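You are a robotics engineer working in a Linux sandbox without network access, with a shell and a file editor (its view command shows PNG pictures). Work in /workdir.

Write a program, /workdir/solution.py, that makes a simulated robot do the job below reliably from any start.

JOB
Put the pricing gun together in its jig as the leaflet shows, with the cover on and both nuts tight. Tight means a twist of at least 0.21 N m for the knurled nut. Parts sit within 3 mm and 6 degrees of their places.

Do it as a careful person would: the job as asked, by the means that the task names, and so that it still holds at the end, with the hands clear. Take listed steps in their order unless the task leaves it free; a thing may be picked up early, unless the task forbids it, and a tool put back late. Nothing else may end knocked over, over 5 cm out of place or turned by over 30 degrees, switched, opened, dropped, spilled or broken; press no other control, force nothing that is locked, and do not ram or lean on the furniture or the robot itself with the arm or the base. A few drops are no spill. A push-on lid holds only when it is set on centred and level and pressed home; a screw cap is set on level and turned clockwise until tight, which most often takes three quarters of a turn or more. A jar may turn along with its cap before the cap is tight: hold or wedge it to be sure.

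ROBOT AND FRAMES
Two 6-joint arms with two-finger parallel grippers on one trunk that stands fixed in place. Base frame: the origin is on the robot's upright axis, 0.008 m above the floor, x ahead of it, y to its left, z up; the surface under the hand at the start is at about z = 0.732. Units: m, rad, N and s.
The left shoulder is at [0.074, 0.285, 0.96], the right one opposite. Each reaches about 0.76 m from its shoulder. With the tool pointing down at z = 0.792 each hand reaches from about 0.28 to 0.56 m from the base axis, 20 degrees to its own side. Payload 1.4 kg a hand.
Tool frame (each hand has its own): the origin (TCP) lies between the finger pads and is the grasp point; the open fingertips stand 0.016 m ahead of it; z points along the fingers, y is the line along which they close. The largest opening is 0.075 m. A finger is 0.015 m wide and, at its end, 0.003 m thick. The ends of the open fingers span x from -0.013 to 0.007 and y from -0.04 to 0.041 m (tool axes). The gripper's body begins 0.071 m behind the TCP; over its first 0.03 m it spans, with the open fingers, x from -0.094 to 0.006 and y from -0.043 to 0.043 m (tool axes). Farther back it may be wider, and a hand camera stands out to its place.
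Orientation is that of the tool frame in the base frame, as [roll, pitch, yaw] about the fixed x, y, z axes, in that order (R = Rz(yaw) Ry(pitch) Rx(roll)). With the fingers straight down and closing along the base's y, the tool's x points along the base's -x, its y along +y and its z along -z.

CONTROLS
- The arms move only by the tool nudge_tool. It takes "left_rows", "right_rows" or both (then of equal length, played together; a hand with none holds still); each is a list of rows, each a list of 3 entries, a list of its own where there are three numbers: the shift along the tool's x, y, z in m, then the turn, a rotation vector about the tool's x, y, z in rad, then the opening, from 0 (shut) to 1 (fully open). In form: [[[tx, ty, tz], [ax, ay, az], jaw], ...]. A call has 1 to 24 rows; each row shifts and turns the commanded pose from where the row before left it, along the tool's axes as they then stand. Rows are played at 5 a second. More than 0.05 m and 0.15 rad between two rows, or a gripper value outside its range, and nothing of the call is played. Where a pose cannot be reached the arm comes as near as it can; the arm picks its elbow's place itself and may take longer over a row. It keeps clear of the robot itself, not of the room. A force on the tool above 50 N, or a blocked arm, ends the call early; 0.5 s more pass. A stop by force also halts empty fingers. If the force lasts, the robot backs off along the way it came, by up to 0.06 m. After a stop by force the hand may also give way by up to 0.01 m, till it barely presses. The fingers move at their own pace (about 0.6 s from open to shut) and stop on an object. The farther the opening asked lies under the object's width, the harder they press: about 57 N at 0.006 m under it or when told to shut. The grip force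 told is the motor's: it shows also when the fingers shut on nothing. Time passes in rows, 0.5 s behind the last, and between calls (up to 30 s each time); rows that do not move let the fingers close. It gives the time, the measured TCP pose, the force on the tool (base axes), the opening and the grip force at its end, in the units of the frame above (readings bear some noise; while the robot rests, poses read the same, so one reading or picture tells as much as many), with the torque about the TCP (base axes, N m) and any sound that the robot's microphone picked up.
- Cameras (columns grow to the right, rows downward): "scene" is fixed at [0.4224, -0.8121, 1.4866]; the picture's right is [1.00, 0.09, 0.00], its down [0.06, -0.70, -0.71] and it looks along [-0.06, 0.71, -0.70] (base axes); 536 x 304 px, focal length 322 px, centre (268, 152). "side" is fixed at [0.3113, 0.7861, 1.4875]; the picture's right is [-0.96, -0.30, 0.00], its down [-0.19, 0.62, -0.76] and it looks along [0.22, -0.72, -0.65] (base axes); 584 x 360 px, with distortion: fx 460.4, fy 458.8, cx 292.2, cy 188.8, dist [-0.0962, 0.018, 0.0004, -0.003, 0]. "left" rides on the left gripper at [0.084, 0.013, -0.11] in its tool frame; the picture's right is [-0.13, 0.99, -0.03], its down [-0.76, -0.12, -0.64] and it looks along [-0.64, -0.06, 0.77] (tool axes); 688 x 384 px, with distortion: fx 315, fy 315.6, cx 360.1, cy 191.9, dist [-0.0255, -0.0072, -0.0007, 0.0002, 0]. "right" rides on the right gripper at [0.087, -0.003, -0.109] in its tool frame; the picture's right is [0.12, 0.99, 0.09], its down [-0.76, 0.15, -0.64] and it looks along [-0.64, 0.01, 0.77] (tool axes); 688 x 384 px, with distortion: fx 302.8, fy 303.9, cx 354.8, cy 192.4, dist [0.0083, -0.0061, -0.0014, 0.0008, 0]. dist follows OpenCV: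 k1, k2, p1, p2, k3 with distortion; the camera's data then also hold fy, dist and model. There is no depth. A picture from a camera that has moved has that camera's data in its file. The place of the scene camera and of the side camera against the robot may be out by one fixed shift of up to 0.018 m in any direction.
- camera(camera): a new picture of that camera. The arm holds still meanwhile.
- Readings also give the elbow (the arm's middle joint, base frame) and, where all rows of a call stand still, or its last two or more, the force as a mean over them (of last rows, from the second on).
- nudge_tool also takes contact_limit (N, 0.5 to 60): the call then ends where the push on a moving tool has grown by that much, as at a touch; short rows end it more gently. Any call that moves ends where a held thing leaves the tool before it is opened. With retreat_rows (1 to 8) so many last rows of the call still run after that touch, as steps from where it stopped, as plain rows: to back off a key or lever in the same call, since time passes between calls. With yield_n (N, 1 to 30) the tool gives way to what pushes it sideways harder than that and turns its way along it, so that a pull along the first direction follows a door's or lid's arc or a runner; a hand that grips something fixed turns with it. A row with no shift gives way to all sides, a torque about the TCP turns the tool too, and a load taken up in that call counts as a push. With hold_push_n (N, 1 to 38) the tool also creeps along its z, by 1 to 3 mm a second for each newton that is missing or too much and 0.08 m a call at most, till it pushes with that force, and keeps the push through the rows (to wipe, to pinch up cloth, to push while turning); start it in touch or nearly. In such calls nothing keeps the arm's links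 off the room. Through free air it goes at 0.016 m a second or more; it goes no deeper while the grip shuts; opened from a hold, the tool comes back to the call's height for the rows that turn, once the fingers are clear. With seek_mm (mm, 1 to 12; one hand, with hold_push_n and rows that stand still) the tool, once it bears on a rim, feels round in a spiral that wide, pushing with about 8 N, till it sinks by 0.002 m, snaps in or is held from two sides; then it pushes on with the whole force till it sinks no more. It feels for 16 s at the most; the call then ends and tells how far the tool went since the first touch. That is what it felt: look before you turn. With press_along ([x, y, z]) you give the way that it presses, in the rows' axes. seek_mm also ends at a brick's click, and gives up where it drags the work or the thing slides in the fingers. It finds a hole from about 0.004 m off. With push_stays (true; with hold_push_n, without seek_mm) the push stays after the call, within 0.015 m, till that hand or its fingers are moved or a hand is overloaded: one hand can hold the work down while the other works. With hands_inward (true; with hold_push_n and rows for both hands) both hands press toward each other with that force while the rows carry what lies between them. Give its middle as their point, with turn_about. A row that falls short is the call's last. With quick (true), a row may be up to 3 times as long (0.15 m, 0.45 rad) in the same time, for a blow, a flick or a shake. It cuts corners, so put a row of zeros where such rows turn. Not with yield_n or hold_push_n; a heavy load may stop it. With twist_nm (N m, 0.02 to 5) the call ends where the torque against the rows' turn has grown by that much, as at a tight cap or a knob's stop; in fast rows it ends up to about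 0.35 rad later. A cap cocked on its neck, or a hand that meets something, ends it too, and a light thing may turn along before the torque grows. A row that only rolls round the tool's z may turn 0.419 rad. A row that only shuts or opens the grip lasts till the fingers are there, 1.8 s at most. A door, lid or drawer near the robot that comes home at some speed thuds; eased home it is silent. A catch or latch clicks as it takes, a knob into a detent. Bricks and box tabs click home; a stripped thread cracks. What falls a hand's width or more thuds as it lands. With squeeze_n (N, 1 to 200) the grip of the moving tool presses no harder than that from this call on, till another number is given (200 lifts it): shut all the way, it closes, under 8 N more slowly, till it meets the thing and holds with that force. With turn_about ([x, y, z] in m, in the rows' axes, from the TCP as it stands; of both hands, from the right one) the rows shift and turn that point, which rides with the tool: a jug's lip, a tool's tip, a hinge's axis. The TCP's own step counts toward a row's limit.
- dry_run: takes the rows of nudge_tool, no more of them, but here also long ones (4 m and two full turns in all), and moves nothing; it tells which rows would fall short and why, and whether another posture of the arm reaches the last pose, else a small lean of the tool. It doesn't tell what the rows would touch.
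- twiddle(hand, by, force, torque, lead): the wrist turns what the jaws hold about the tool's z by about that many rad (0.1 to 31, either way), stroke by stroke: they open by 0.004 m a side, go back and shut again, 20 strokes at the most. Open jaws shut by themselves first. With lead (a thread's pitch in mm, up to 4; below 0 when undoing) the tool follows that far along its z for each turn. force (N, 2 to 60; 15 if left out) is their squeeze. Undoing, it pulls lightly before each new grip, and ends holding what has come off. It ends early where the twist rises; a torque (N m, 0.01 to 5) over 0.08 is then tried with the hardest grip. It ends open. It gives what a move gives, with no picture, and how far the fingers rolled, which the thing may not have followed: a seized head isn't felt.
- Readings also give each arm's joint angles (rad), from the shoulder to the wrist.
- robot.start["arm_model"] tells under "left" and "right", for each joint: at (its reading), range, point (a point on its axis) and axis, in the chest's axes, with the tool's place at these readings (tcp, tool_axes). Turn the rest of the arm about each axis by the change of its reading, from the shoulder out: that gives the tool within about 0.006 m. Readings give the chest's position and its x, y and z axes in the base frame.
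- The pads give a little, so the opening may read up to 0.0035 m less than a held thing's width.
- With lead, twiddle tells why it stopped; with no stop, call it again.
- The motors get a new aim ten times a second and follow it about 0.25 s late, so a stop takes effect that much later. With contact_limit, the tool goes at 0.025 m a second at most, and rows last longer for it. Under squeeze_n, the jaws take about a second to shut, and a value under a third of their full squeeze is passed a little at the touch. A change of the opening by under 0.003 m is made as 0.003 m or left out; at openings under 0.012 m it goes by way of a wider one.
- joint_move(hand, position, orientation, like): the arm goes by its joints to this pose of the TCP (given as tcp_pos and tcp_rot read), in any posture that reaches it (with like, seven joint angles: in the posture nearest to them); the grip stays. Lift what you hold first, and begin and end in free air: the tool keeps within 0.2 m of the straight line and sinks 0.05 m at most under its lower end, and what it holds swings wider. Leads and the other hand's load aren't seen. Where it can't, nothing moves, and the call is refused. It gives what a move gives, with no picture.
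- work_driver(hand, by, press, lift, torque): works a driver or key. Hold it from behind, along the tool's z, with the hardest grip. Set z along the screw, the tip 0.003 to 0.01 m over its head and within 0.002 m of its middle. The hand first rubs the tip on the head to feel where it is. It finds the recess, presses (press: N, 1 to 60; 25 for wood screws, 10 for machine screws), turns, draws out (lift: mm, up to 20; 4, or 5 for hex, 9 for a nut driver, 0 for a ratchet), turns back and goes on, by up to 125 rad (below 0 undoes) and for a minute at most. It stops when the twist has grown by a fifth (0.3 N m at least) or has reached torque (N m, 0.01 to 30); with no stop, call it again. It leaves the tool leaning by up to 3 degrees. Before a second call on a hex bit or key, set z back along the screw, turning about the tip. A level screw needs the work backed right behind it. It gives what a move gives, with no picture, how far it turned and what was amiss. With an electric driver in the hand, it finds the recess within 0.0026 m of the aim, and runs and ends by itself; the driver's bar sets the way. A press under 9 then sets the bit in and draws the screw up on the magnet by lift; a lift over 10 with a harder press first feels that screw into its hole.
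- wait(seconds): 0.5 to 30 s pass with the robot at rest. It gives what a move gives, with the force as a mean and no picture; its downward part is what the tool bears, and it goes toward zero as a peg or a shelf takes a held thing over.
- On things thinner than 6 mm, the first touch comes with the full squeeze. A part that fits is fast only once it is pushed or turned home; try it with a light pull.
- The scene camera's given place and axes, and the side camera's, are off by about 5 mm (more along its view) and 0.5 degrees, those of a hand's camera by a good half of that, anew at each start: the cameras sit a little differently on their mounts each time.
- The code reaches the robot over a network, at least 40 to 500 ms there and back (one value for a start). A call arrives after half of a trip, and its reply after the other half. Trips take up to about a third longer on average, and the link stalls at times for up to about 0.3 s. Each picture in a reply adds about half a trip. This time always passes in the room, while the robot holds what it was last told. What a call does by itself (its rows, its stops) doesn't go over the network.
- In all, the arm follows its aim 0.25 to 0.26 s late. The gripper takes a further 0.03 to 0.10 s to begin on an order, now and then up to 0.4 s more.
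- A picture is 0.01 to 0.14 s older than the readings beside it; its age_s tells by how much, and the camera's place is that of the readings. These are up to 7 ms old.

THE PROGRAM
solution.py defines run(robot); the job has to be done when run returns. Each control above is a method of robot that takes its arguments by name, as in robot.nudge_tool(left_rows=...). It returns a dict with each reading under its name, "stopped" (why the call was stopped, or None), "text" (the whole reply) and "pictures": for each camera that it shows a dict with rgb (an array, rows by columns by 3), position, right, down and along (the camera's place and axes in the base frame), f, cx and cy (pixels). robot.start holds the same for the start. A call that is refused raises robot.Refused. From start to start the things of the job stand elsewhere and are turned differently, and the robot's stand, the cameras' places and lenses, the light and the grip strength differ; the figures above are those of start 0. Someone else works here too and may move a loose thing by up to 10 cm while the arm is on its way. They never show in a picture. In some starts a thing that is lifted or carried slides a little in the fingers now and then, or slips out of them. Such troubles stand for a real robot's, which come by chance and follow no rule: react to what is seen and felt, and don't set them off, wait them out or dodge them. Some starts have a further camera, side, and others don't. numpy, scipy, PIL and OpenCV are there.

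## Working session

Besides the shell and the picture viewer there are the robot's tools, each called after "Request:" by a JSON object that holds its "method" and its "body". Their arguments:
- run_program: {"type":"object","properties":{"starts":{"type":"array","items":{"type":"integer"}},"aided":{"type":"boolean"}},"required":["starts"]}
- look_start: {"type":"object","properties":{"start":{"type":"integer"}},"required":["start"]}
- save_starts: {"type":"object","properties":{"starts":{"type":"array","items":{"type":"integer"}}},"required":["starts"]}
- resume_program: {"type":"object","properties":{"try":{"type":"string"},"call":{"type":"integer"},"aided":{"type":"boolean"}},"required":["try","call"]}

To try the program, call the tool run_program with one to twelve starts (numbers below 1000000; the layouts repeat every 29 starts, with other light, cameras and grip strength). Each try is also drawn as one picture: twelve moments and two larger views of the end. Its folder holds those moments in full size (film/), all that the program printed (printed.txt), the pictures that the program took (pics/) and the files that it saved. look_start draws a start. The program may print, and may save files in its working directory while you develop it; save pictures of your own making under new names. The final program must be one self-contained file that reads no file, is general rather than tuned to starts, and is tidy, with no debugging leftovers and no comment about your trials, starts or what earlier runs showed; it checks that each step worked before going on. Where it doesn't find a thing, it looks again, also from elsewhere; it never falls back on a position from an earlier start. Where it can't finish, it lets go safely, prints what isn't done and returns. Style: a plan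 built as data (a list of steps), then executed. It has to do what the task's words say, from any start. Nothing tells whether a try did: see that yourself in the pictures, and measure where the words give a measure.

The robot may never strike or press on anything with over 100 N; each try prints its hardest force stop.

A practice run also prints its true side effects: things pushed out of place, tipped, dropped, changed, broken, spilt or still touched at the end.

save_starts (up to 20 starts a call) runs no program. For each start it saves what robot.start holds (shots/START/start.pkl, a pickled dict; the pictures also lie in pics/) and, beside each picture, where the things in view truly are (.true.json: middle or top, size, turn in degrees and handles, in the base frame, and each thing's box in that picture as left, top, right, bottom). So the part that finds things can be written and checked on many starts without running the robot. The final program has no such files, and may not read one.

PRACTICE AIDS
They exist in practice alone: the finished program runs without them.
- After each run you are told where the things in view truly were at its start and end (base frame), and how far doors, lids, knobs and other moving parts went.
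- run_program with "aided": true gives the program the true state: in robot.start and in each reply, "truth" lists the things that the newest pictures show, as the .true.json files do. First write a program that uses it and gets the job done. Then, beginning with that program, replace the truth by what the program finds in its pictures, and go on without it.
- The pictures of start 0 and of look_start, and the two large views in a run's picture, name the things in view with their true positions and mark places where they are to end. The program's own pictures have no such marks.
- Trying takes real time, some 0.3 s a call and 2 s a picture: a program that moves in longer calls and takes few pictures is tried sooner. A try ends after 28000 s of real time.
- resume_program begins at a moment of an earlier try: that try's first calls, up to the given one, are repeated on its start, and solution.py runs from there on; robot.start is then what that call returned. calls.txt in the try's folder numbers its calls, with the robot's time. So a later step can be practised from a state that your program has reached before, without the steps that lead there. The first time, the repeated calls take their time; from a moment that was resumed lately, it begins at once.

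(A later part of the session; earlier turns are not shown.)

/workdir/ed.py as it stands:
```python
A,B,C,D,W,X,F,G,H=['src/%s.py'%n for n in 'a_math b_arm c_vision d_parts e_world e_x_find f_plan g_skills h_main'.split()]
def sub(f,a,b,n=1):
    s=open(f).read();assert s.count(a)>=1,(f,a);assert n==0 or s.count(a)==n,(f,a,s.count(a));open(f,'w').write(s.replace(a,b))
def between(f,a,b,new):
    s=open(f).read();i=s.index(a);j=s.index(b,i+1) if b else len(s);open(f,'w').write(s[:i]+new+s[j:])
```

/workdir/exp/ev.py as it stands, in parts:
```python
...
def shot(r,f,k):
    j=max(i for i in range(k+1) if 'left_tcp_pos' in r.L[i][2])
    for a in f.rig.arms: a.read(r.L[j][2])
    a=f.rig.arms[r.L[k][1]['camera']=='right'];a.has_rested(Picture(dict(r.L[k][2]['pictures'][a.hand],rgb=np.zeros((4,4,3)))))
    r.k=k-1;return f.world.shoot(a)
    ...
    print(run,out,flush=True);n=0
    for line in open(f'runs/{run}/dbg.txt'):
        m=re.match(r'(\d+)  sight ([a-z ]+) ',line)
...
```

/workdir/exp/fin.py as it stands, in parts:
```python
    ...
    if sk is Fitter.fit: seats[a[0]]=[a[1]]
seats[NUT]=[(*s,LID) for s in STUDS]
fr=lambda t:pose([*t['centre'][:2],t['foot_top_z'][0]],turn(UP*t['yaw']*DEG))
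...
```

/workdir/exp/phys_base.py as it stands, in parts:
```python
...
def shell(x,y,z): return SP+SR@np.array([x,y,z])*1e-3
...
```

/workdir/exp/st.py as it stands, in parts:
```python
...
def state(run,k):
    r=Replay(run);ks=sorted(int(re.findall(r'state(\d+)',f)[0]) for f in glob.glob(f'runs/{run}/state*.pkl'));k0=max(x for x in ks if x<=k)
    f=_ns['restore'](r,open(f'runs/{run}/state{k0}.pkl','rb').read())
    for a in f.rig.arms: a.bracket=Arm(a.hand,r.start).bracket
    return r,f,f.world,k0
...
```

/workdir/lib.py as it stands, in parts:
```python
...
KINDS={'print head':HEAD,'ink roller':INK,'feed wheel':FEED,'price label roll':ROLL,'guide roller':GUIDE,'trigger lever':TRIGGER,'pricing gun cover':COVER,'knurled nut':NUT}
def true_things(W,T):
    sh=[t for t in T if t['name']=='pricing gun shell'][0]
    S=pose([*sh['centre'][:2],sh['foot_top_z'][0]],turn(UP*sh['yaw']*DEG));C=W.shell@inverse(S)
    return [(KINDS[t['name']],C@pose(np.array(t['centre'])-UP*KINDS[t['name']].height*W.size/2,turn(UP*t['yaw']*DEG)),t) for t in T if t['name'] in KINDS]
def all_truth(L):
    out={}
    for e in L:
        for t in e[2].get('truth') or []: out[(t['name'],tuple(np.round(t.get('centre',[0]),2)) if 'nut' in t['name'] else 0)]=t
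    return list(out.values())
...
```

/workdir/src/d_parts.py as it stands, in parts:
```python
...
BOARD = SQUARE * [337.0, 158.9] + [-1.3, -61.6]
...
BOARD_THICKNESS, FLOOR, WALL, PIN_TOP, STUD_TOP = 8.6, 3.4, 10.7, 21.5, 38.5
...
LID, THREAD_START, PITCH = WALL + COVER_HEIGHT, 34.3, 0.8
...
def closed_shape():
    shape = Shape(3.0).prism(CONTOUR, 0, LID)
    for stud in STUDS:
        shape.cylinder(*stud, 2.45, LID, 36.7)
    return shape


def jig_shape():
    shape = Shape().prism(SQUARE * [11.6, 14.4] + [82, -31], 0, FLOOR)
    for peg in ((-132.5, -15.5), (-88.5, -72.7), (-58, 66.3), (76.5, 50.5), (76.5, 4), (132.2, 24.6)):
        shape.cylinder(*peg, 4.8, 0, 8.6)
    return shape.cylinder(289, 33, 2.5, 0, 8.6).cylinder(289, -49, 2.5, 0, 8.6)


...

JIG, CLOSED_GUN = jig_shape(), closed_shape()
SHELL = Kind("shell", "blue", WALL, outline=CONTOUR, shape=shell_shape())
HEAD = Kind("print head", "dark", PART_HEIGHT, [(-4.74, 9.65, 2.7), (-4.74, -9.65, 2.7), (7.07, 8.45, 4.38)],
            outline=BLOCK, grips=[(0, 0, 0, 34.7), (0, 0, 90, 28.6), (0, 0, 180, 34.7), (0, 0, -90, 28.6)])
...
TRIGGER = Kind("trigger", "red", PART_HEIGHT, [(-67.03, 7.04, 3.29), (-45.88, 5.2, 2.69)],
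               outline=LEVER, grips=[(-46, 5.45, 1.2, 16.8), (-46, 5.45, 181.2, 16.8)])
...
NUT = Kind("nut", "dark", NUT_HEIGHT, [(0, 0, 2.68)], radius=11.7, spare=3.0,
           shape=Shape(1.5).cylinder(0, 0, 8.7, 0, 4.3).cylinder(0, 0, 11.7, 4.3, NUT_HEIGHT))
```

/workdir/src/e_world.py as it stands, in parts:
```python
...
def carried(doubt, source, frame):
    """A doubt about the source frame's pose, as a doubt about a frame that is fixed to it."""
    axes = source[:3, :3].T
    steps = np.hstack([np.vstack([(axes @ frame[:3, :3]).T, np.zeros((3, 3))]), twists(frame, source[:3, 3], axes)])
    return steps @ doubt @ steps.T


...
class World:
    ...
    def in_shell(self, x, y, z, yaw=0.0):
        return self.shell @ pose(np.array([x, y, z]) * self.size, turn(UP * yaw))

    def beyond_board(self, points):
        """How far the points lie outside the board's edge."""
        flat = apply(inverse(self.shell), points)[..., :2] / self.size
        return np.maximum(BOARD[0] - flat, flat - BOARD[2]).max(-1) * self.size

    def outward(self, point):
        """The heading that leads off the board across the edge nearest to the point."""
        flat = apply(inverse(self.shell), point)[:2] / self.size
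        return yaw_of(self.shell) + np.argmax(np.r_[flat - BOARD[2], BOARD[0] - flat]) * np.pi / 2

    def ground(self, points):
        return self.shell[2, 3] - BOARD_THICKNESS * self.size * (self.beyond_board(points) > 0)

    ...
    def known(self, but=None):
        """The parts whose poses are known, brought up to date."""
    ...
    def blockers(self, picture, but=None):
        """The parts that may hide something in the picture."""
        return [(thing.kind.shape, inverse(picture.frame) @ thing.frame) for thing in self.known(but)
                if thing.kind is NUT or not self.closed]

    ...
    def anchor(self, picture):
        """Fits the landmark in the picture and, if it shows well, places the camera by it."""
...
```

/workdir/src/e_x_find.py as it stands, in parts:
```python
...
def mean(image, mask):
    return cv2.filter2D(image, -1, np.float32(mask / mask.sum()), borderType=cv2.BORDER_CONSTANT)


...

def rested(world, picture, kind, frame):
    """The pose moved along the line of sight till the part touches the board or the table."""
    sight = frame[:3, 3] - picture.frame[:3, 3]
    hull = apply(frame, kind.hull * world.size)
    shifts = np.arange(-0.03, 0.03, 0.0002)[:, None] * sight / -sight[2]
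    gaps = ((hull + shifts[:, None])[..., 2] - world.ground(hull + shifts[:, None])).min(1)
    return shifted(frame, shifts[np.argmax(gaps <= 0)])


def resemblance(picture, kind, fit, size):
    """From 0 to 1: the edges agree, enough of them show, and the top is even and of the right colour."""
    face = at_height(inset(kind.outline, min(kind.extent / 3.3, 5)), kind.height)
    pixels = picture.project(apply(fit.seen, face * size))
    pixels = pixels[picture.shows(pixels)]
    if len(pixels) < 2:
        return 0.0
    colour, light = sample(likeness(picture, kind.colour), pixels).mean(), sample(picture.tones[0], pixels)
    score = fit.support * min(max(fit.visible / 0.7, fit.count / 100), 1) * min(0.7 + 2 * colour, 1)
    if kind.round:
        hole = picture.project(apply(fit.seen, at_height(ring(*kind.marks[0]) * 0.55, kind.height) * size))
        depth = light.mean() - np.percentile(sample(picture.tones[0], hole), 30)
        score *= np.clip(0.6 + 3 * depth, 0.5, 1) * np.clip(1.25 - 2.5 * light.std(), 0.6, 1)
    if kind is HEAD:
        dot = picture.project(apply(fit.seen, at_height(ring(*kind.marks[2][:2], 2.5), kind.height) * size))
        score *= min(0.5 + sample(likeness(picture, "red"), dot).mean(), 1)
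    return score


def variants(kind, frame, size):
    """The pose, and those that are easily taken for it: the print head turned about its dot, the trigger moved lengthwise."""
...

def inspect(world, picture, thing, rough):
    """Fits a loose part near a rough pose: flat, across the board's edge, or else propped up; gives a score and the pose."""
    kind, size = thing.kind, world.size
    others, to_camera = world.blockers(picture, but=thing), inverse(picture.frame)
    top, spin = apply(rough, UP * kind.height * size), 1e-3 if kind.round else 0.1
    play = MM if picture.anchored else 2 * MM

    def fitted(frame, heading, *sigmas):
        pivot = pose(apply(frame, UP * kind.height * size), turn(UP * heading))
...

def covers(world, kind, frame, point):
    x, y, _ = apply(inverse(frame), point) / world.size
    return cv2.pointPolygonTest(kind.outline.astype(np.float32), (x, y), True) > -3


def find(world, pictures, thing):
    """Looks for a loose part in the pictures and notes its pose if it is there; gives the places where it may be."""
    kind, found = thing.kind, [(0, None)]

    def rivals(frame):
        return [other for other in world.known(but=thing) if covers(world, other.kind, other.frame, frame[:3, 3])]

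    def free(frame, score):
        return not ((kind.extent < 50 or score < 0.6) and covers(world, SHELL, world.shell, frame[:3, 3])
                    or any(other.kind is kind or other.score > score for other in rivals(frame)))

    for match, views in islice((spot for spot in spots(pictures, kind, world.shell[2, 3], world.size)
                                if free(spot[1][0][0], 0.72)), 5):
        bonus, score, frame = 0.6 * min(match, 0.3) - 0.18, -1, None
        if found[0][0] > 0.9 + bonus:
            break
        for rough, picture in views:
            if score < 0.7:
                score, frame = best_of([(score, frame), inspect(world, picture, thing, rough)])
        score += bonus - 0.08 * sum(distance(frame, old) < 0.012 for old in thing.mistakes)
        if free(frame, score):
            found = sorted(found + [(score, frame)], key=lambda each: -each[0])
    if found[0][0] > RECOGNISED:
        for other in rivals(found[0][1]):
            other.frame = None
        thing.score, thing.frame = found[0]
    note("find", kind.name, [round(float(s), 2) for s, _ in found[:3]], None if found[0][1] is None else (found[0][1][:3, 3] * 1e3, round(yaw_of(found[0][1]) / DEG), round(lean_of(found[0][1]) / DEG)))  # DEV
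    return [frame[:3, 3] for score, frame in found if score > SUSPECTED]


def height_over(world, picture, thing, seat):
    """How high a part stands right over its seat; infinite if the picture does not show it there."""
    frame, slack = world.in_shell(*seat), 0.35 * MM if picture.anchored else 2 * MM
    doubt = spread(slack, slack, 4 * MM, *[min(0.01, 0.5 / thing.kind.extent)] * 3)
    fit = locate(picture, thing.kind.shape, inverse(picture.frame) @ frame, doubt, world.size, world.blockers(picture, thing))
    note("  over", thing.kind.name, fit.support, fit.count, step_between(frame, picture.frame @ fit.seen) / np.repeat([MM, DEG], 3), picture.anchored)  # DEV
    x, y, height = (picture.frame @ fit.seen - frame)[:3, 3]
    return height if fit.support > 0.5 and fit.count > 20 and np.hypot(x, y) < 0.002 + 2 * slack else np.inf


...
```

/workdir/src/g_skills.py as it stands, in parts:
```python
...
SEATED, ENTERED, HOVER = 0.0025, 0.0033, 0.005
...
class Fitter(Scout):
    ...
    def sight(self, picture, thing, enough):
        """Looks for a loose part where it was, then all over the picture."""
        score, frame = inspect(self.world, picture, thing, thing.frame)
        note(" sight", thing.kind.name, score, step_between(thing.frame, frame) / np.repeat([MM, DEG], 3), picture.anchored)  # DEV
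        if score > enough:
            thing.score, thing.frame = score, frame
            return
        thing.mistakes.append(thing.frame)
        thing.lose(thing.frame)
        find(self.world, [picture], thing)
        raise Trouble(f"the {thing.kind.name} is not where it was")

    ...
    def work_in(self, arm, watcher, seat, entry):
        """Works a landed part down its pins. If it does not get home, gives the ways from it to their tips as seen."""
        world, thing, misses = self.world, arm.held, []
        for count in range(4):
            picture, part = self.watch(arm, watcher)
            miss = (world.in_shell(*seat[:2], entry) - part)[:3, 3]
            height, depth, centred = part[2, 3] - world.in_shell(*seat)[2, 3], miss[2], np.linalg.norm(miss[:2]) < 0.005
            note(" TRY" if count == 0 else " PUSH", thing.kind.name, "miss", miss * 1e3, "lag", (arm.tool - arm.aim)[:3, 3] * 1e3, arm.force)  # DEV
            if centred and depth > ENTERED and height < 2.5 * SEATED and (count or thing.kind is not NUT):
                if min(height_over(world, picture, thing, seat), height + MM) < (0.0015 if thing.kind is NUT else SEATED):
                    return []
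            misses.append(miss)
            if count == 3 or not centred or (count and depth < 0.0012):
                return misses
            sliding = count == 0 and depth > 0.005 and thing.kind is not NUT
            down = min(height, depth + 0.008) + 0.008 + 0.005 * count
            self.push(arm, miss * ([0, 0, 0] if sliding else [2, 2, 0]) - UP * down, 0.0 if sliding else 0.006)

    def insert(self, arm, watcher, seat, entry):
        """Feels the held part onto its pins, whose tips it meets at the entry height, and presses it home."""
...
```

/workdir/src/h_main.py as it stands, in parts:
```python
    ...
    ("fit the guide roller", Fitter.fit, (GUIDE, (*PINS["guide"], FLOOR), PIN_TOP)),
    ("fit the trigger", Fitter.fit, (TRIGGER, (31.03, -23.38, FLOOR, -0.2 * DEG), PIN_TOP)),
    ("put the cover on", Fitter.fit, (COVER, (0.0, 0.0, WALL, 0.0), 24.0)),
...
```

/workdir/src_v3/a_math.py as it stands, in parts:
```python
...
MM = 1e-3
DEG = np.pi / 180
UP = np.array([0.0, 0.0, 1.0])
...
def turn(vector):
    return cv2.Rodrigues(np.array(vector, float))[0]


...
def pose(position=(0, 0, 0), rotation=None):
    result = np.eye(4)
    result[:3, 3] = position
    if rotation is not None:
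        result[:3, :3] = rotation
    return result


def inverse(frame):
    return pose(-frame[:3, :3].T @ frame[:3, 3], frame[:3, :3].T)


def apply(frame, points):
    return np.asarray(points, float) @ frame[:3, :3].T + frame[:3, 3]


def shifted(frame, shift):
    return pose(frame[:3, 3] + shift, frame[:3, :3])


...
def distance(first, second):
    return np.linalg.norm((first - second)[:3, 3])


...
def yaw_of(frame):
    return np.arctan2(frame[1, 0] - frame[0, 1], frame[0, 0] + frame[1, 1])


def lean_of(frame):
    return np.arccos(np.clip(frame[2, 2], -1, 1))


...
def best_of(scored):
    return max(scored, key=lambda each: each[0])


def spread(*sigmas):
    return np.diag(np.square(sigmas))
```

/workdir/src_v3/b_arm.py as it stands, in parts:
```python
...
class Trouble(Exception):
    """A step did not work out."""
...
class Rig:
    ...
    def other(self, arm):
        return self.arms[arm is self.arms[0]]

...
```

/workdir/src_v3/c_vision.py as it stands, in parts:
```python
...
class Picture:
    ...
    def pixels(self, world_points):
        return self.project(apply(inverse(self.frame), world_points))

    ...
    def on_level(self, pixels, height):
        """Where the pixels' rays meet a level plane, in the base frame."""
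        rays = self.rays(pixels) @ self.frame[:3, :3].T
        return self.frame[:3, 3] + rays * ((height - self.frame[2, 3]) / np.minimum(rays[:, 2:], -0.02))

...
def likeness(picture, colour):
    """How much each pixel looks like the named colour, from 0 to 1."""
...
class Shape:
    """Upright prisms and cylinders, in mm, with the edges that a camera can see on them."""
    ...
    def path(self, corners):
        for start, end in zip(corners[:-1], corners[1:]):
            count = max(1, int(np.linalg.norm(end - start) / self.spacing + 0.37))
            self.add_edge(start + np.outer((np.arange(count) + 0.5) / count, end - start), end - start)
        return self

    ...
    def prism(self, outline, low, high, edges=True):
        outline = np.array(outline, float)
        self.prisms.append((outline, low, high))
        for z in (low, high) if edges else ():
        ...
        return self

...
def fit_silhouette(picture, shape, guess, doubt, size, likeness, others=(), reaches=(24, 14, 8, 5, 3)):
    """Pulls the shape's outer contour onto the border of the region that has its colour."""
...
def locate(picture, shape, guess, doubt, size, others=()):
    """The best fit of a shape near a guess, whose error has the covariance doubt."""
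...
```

View /workdir/v/a.png

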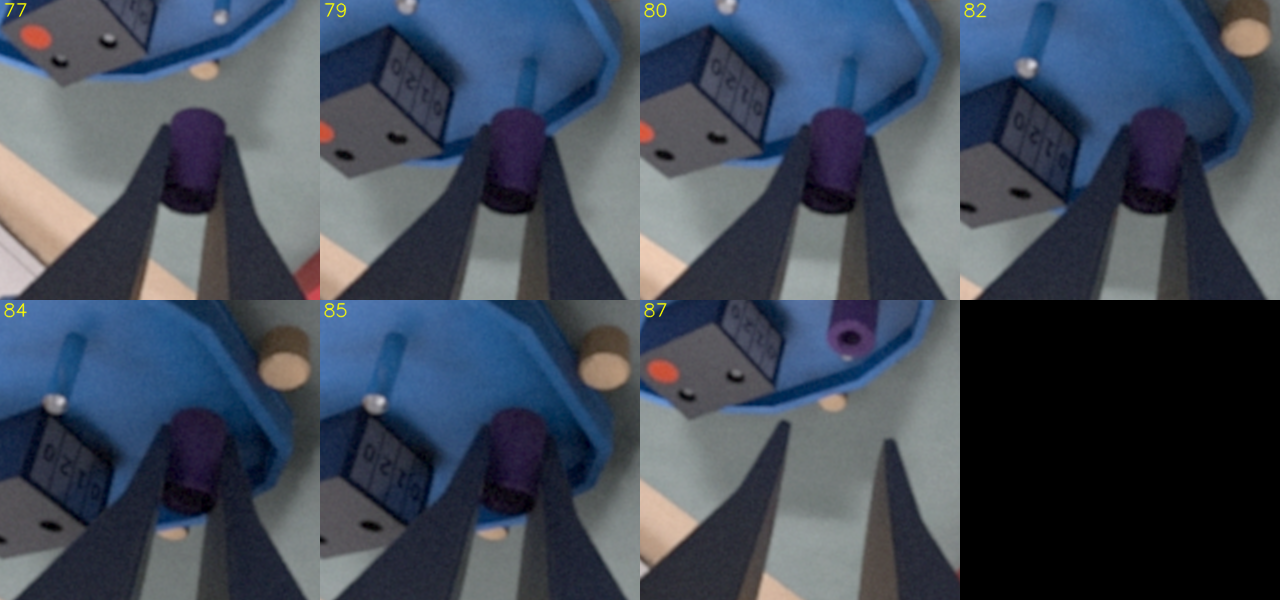

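```bash
cd /workdir && export OMP_NUM_THREADS=1 && cp -r src src_v4 && python3 - <<'E'
from ed import *
sub(D,"JIG, CLOSED_GUN = jig_shape(), closed_shape()","JIG, CLOSED_GUN, BOARD_SHAPE = jig_shape(), closed_shape(), Shape(4.0).prism(BOARD, -BOARD_THICKNESS, 0)")
between(X,"def rested(world, picture, kind, frame):","def resemblance(",'''def board_shift(world, picture):
    """The move in the table's plane that brings the board from where the picture shows its edges to where it is known."""
    doubt = spread(4 * MM, 4 * MM, 1e-4, 1e-4, 1e-4, 0.015)
    fit = locate(picture, BOARD_SHAPE, inverse(picture.frame) @ world.shell, doubt, world.size)
    return world.shell @ inverse(picture.frame @ fit.seen) if fit.support > 0.3 else np.eye(4)


def rested(world, eye, hull):
    """The shift along the line of sight that makes a hull touch the board or the table."""
    sight = hull.mean(0) - eye
    shifts = np.arange(-0.03, 0.03, 0.0002)[:, None] * sight / -sight[2]
    gaps = ((hull + shifts[:, None])[..., 2] - world.ground(hull + shifts[:, None])).min(1)
    return shifts[np.argmax(gaps <= 0)]


''')
E
cat > exp/bd.py <<'E'
import sys,re,glob;sys.path.insert(0,'.')
from exp.st import *
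E=[]
for run in sys.argv[1:]:
    for line in open(f'runs/{run}/dbg.txt'):
        m=re.match(r'(\d+)  sight ([a-z ]+) ([\d.]+)',line)
        if not m or float(m[3])<.5: continue
        k=int(m[1]);r,f,W,_=state(run,k);kind=[t.kind for t in W.things if t.kind.name==m[2]][0]
        if not kind.round and kind is not HEAD: continue
        T=r.L[k][2]['truth'];bd=[t for t in all_truth(r.L[:k+1]) if 'board' in t['name']][0];B=pose(bd['centre'],turn(UP*bd['yaw']*DEG))
        def edge(t): return (np.abs(apply(inverse(B),t['centre'])[:2])-np.array(bd['size'][:2])/2).max()
        c=[t for t in T if KINDS.get(t['name']) is kind and abs(edge(t))<0.04 and t['tilt']<3]
        if not c: continue
        p=shot(r,f,k);W.anchor(p);G=[(g,t) for kk,g,t in true_things(W,[t for t in all_truth(r.L[:k+1]) if 'shell' in t['name']]+c)]
        g,t=min(G,key=lambda x:np.linalg.norm(p.pixels(x[0][:3,3])-[350,130]))
        fit=locate(p,kind.shape,inverse(p.frame)@g,spread(.004,.004,1e-4,1e-3,1e-3,.02),W.size);x=(p.frame@fit.seen)[:3,3]
        if fit.support<.5: continue
        out=[]
        for sg in((1e-4,1e-4),(2e-3,4e-3)):
            bf=locate(p,BOARD_SHAPE,inverse(p.frame)@W.shell,spread(.004,.004,sg[0],sg[1],sg[1],.015),W.size);b=p.frame@bf.seen
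            e,q=apply(inverse(b),[p.frame[:3,3],x]);q=e+(q-e)*(x[2]-W.shell[2,3]-e[2])/(q-e)[2]
            out+=[bf.support,(W.beyond_board(apply(W.shell,q))-edge(t))*1e3]
        E.append([p.anchored,edge(t)*1e3,(W.beyond_board(x)-edge(t))*1e3]+out)
E=np.array(E,float);print(len(E));print(np.percentile(E,[0,5,50,95,100],axis=0).round(2));print(E[np.abs(E[:,4])>3].round(2))
E
timeout 570 python exp/bd.py $(ls runs | grep -E "^02[56]_")
```

```text
165
[[  0.   -38.81  -8.99   0.45  -3.89   0.6   -4.22]
 [  0.   -36.74  -2.46   0.59  -1.79   0.71  -1.62]
 [  1.    -3.07  -0.22   0.87   0.22   0.91   0.22]
 [  1.    34.72   2.71   1.     1.9    1.     1.83]
 [  1.    38.21  13.18   1.     4.2    1.     3.95]]
[[ 0.   31.14  1.56  0.97 -3.89  0.98 -4.22]
 [ 0.   -7.53 -2.49  0.85 -3.65  0.93 -0.  ]
 [ 0.   -7.53 -3.11  0.73 -3.26  0.8   0.35]
 [ 0.   18.89 11.59  0.98  4.2   0.99  3.95]]
```

```bash
cd /workdir && export OMP_NUM_THREADS=1 && python3 - <<'E'
from ed import *
between(X,"def inspect(world, picture, thing, rough):","def find(world, pictures, thing):",'''def covers(world, kind, frame, point):
    x, y, _ = apply(inverse(frame), point) / world.size
    return cv2.pointPolygonTest(kind.outline.astype(np.float32), (x, y), True) > -3


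class Inspection:
    """Fits a loose part in one picture. Each way in which it may lie gives a score and a pose."""

    def __init__(self, world, picture, thing):
        self.world, self.picture, self.kind = world, picture, thing.kind
        self.others, self.to_camera = world.blockers(picture, but=thing), inverse(picture.frame)
        self.to_board, self.top = board_shift(world, picture), UP * thing.kind.height * world.size

    def hull(self, frame):
        return apply(self.to_board @ frame, self.kind.hull * self.world.size)

    def rested(self, frame):
        """The pose moved along the line of sight till the part touches the board or the table."""
        sight = (frame - self.picture.frame)[:3, 3]
        shifts = np.arange(-0.03, 0.03, 0.0002)[:, None] * sight / -sight[2]
        hulls = self.hull(frame) + shifts[:, None]
        return shifted(frame, shifts[np.argmax((hulls[..., 2] - self.world.ground(hulls)).min(1) <= 0)])

    def fitted(self, frame, heading, *sigmas):
        pivot = pose(apply(frame, self.top), turn(UP * heading))
        doubt = carried(spread(3 * MM, 3 * MM, *sigmas, 1e-3 if self.kind.round else 0.1), pivot, frame)
        fit = locate(self.picture, self.kind.shape, self.to_camera @ frame, doubt, self.world.size, self.others)
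        return resemblance(self.picture, self.kind, fit, self.world.size), self.picture.frame @ fit.seen

    def flat(self, rough):
        """Standing on the board, on the table, or in or on the gun."""
        world, picture = self.world, self.picture
        for level in (0, -BOARD_THICKNESS, LID if world.closed else FLOOR):
            height = world.in_shell(0, 0, level)[2, 3] + self.top[2]
            frame = pose(picture.on_level(picture.pixels(apply(rough, self.top)), height)[0] - self.top, turn(UP * yaw_of(rough)))
            beyond = world.beyond_board(self.hull(frame))
            unlikely = 30 * max(-beyond.min() if level < 0 else beyond.mean(), 0)
            if unlikely < 0.18 and covers(world, SHELL, world.shell, frame[:3, 3]) == (level > 0):
                for variant in variants(self.kind, frame, world.size):
                    score, found = self.fitted(variant, 0, (0.7 if picture.anchored else 1.4) * MM, 0.006, 0.006)
                    yield score - unlikely, found
                    if score > 0.85:
                        break

    def propped(self, flat, heading, share, known):
        """Leaning toward a heading, which is known or only tried."""
        steepest = min(BOARD_THICKNESS / self.kind.extent, 0.7)
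        axes = turn(turn(UP * heading)[:, 1] * share * steepest) @ turn(UP * yaw_of(flat))
        guess = self.rested(pose(apply(flat, self.top) - axes @ self.top, axes))
        score, frame = self.fitted(guess, heading, 2 * MM, 0.02 if known else steepest / 4, steepest / 6)
        return (score - (0.05 if known else 0.15)) * (lean_of(frame) > steepest / 4), self.rested(frame)

    def anyhow(self, rough):
        """Lying across other things."""
        picture, kind, size = self.picture, self.kind, self.world.size
        doubt = spread(0.012, 0.012, 0.015, 0.15, 0.12, 0.12)
        start = fit_silhouette(picture, kind.shape, self.to_camera @ rough, doubt, size, likeness(picture, kind.colour))
        fit = locate(picture, kind.shape, start, doubt / 9, size)
        return resemblance(picture, kind, fit, size) - 0.13, picture.frame @ fit.seen

    def best(self, rough):
        world, kind = self.world, self.kind
        fits = [(0, rough), *self.flat(rough)]
        score, flat = best_of(fits)
        flat = rough if kind.round else flat
        beyond = world.beyond_board(self.hull(flat))
        if score < 0.85 and kind.extent > 10 and beyond.min() < 0.008 and beyond.mean() > -0.012:
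            fits += [self.propped(flat, world.outward(flat[:3, 3]), share, True) for share in (0.35, 0.6, 0.85)]
        if best_of(fits)[0] < 0.68 and kind.extent > 50:
            fits.append(self.anyhow(rough if kind.large else flat))
        elif best_of(fits)[0] < 0.55 and kind.extent > 10:
            fits += [self.propped(flat, heading, 0.8, False) for heading in np.arange(6) * np.pi / 3]
        return best_of(fits)


''')
between(X,"def rested(world, eye, hull):","def resemblance(","")
sub(X,"inspect(world, picture, thing, rough)])","Inspection(world, picture, thing).best(rough)])")
sub(G,"inspect(self.world, picture, thing, thing.frame)","Inspection(self.world, picture, thing).best(thing.frame)")
sub(X,'''        return not ((kind.extent < 50 or score < 0.6) and covers(world, SHELL, world.shell, frame[:3, 3])
                    or any(other.kind is kind or other.score > score for other in rivals(frame)))''',
'''        if covers(world, SHELL, world.shell, frame[:3, 3]) and (thing.last_place is None or score < 0.55):
            return False
        return not any(other.seat or other.kind is kind or other.score > score for other in rivals(frame))''')
sub(X,'''        return [other for other in world.known(but=thing) if covers(world, other.kind, other.frame, frame[:3, 3])]''',
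'''        return [other for other in world.known(but=thing) if covers(world, other.kind, other.frame, frame[:3, 3])
                and not (other.seat and max(kind.extent, other.kind.extent) > 50)]''')
sub(X,'''    return height if fit.support > 0.5 and fit.count > 20 and np.hypot(x, y) < 0.002 + 2 * slack else np.inf''',
'''    there = fit.support > 0.5 and fit.count > 20 and np.hypot(x, y) < 0.002 + 2 * slack
    return height if there and not in_front(world, picture, picture.frame @ fit.seen, seat) else np.inf''')
sub(X,'''def height_over(world''','''def in_front(world, picture, part, seat):
    """Tells if a part would have to be sunk under its seat to be on its pin and look as it does."""
    sight, miss = (part - picture.frame)[:3, 3], (world.in_shell(*seat[:2], min(seat[2], LID)) - part)[:3, 3]
    return sight[2] * (miss[:2] @ sight[:2]) / (sight[:2] @ sight[:2] + 1e-3) < miss[2] - 0.003


def height_over(world''')
sub(G,'''            if centred and depth > ENTERED and height''','''            if centred and height < SEATED and in_front(world, picture, part, seat):
                raise Trouble(f"the {thing.kind.name} went down beside its pin")
            if centred and depth > ENTERED and height''')
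sub(H,"(TRIGGER, (31.03, -23.38, FLOOR, -0.2 * DEG), PIN_TOP)","(TRIGGER, (30.95, -24.15, FLOOR, -1.1 * DEG), PIN_TOP)")
open('lib.py','a').write("def inspect(W,p,th,fr): return Inspection(W,p,th).best(fr)\n")
sub('exp/fin.py',"seats[NUT]=","seats[TRIGGER]=[(31.03,-23.38,FLOOR,-0.2*DEG)]\nseats[NUT]=")
E
cat > exp/sg.py <<'E'
"""sg.py RUN...: error of each close sight in height/lean against truth; in_front on every TRY/PUSH"""
import sys,re,glob;sys.path.insert(0,'.')
from exp.st import *
n=0;rnd=np.random.default_rng(0)
for run in sys.argv[1:]:
    for line in open(f'runs/{run}/dbg.txt'):
        m=re.match(r'(\d+)  sight ([a-z ]+) ([\d.]+)',line)
        if not m or float(m[3])<.3: continue
        k=int(m[1]);r,f,W,_=state(run,k);kind=[t.kind for t in W.things if t.kind.name==m[2]][0]
        c=[t for t in r.L[k][2]['truth'] if KINDS.get(t['name']) is kind]
        if not c: continue
        p=shot(r,f,k);W.anchor(p);G=[(g,t) for kk,g,t in true_things(W,[t for t in all_truth(r.L[:k+1]) if 'shell' in t['name']]+c)]
        g,t=min(G,key=lambda x:np.linalg.norm(p.pixels(x[0][:3,3])-[350,130]))
        th=min([x for x in W.things if x.kind is kind],key=lambda x:1 if x.frame is None else distance(x.frame,g))
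        s,fr=inspect(W,p,th,shifted(g,rnd.normal(size=3)*[.001,.001,0]));n+=1
        dz=(apply(fr,UP*kind.height*W.size/2)-apply(g,UP*kind.height*W.size/2))[2]*1e3
        if abs(dz)>3.5 or abs(lean_of(fr)/DEG-t['tilt'])>3: print(run,k,kind.name,'%.2f/%s dz %.1f lean %.0f/%d'%(s,m[3],dz,lean_of(fr)/DEG,t['tilt']),p.anchored,flush=True)
print(n)
E
timeout 570 python exp/sg.py $(ls runs | grep -E "^02[56]_")
```

```text
025_start69 132 label roll 0.92/0.91 dz 3.9 lean 0/0 False
025_start73 30 nut 0.37/0.58 dz 12.3 lean 20/0 False
025_start85 165 trigger 0.83/0.83 dz -4.4 lean 0/0 False
025_start86 53 nut 0.57/0.5 dz 4.0 lean 23/0 False
025_start86 120 label roll 0.95/0.95 dz 4.0 lean 1/0 True
025_start90 263 nut 0.63/0.72 dz -3.6 lean 0/0 False
025_start91 81 ink roller 0.86/0.87 dz -3.8 lean 0/0 False
025_start91 138 guide roller 0.63/0.61 dz -3.9 lean 0/0 False
025_start91 140 guide roller 0.63/0.52 dz -6.1 lean 0/0 False
026_start1022 114 guide roller 0.44/0.52 dz -5.8 lean 0/0 False
026_start1026 129 label roll 0.99/1.0 dz 4.2 lean 0/0 False
026_start1026 131 label roll 0.92/0.92 dz 3.7 lean 1/0 False
026_start1027 100 label roll 0.50/0.5 dz 3.6 lean 0/0 False
026_start1028 169 nut 0.78/0.76 dz -4.4 lean 0/0 False
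026_start1030 45 nut 0.27/0.47 dz 12.2 lean 20/0 False
026_start1031 30 nut 0.49/0.48 dz 3.8 lean 17/21 True
549
```

```bash
cd /workdir && ls && wc -l src/*.py && cat build.sh
```

```text
__pycache__
build.sh
ed.py
exp
lib.py
pics
runs
shots
sm.sh
solution.py
src
src_v1
src_v2
src_v3
src_v4
start0
tl.py
v
   88 src/a_math.py
  244 src/b_arm.py
  352 src/c_vision.py
   85 src/d_parts.py
  248 src/e_world.py
  252 src/e_x_find.py
  126 src/f_plan.py
  462 src/g_skills.py
   46 src/h_main.py
 1903 total
#!/bin/sh
# build.sh dev [extra files] | build.sh final
cd /workdir
if [ "$1" = dev ]; then shift; cat src/*.py "$@" exp/dev.py > solution.py; else cat src/*.py | grep -v '# DEV$' > solution.py; fi
python -m py_compile solution.py && (python -m pyflakes solution.py 2>/dev/null; wc -l solution.py)
```

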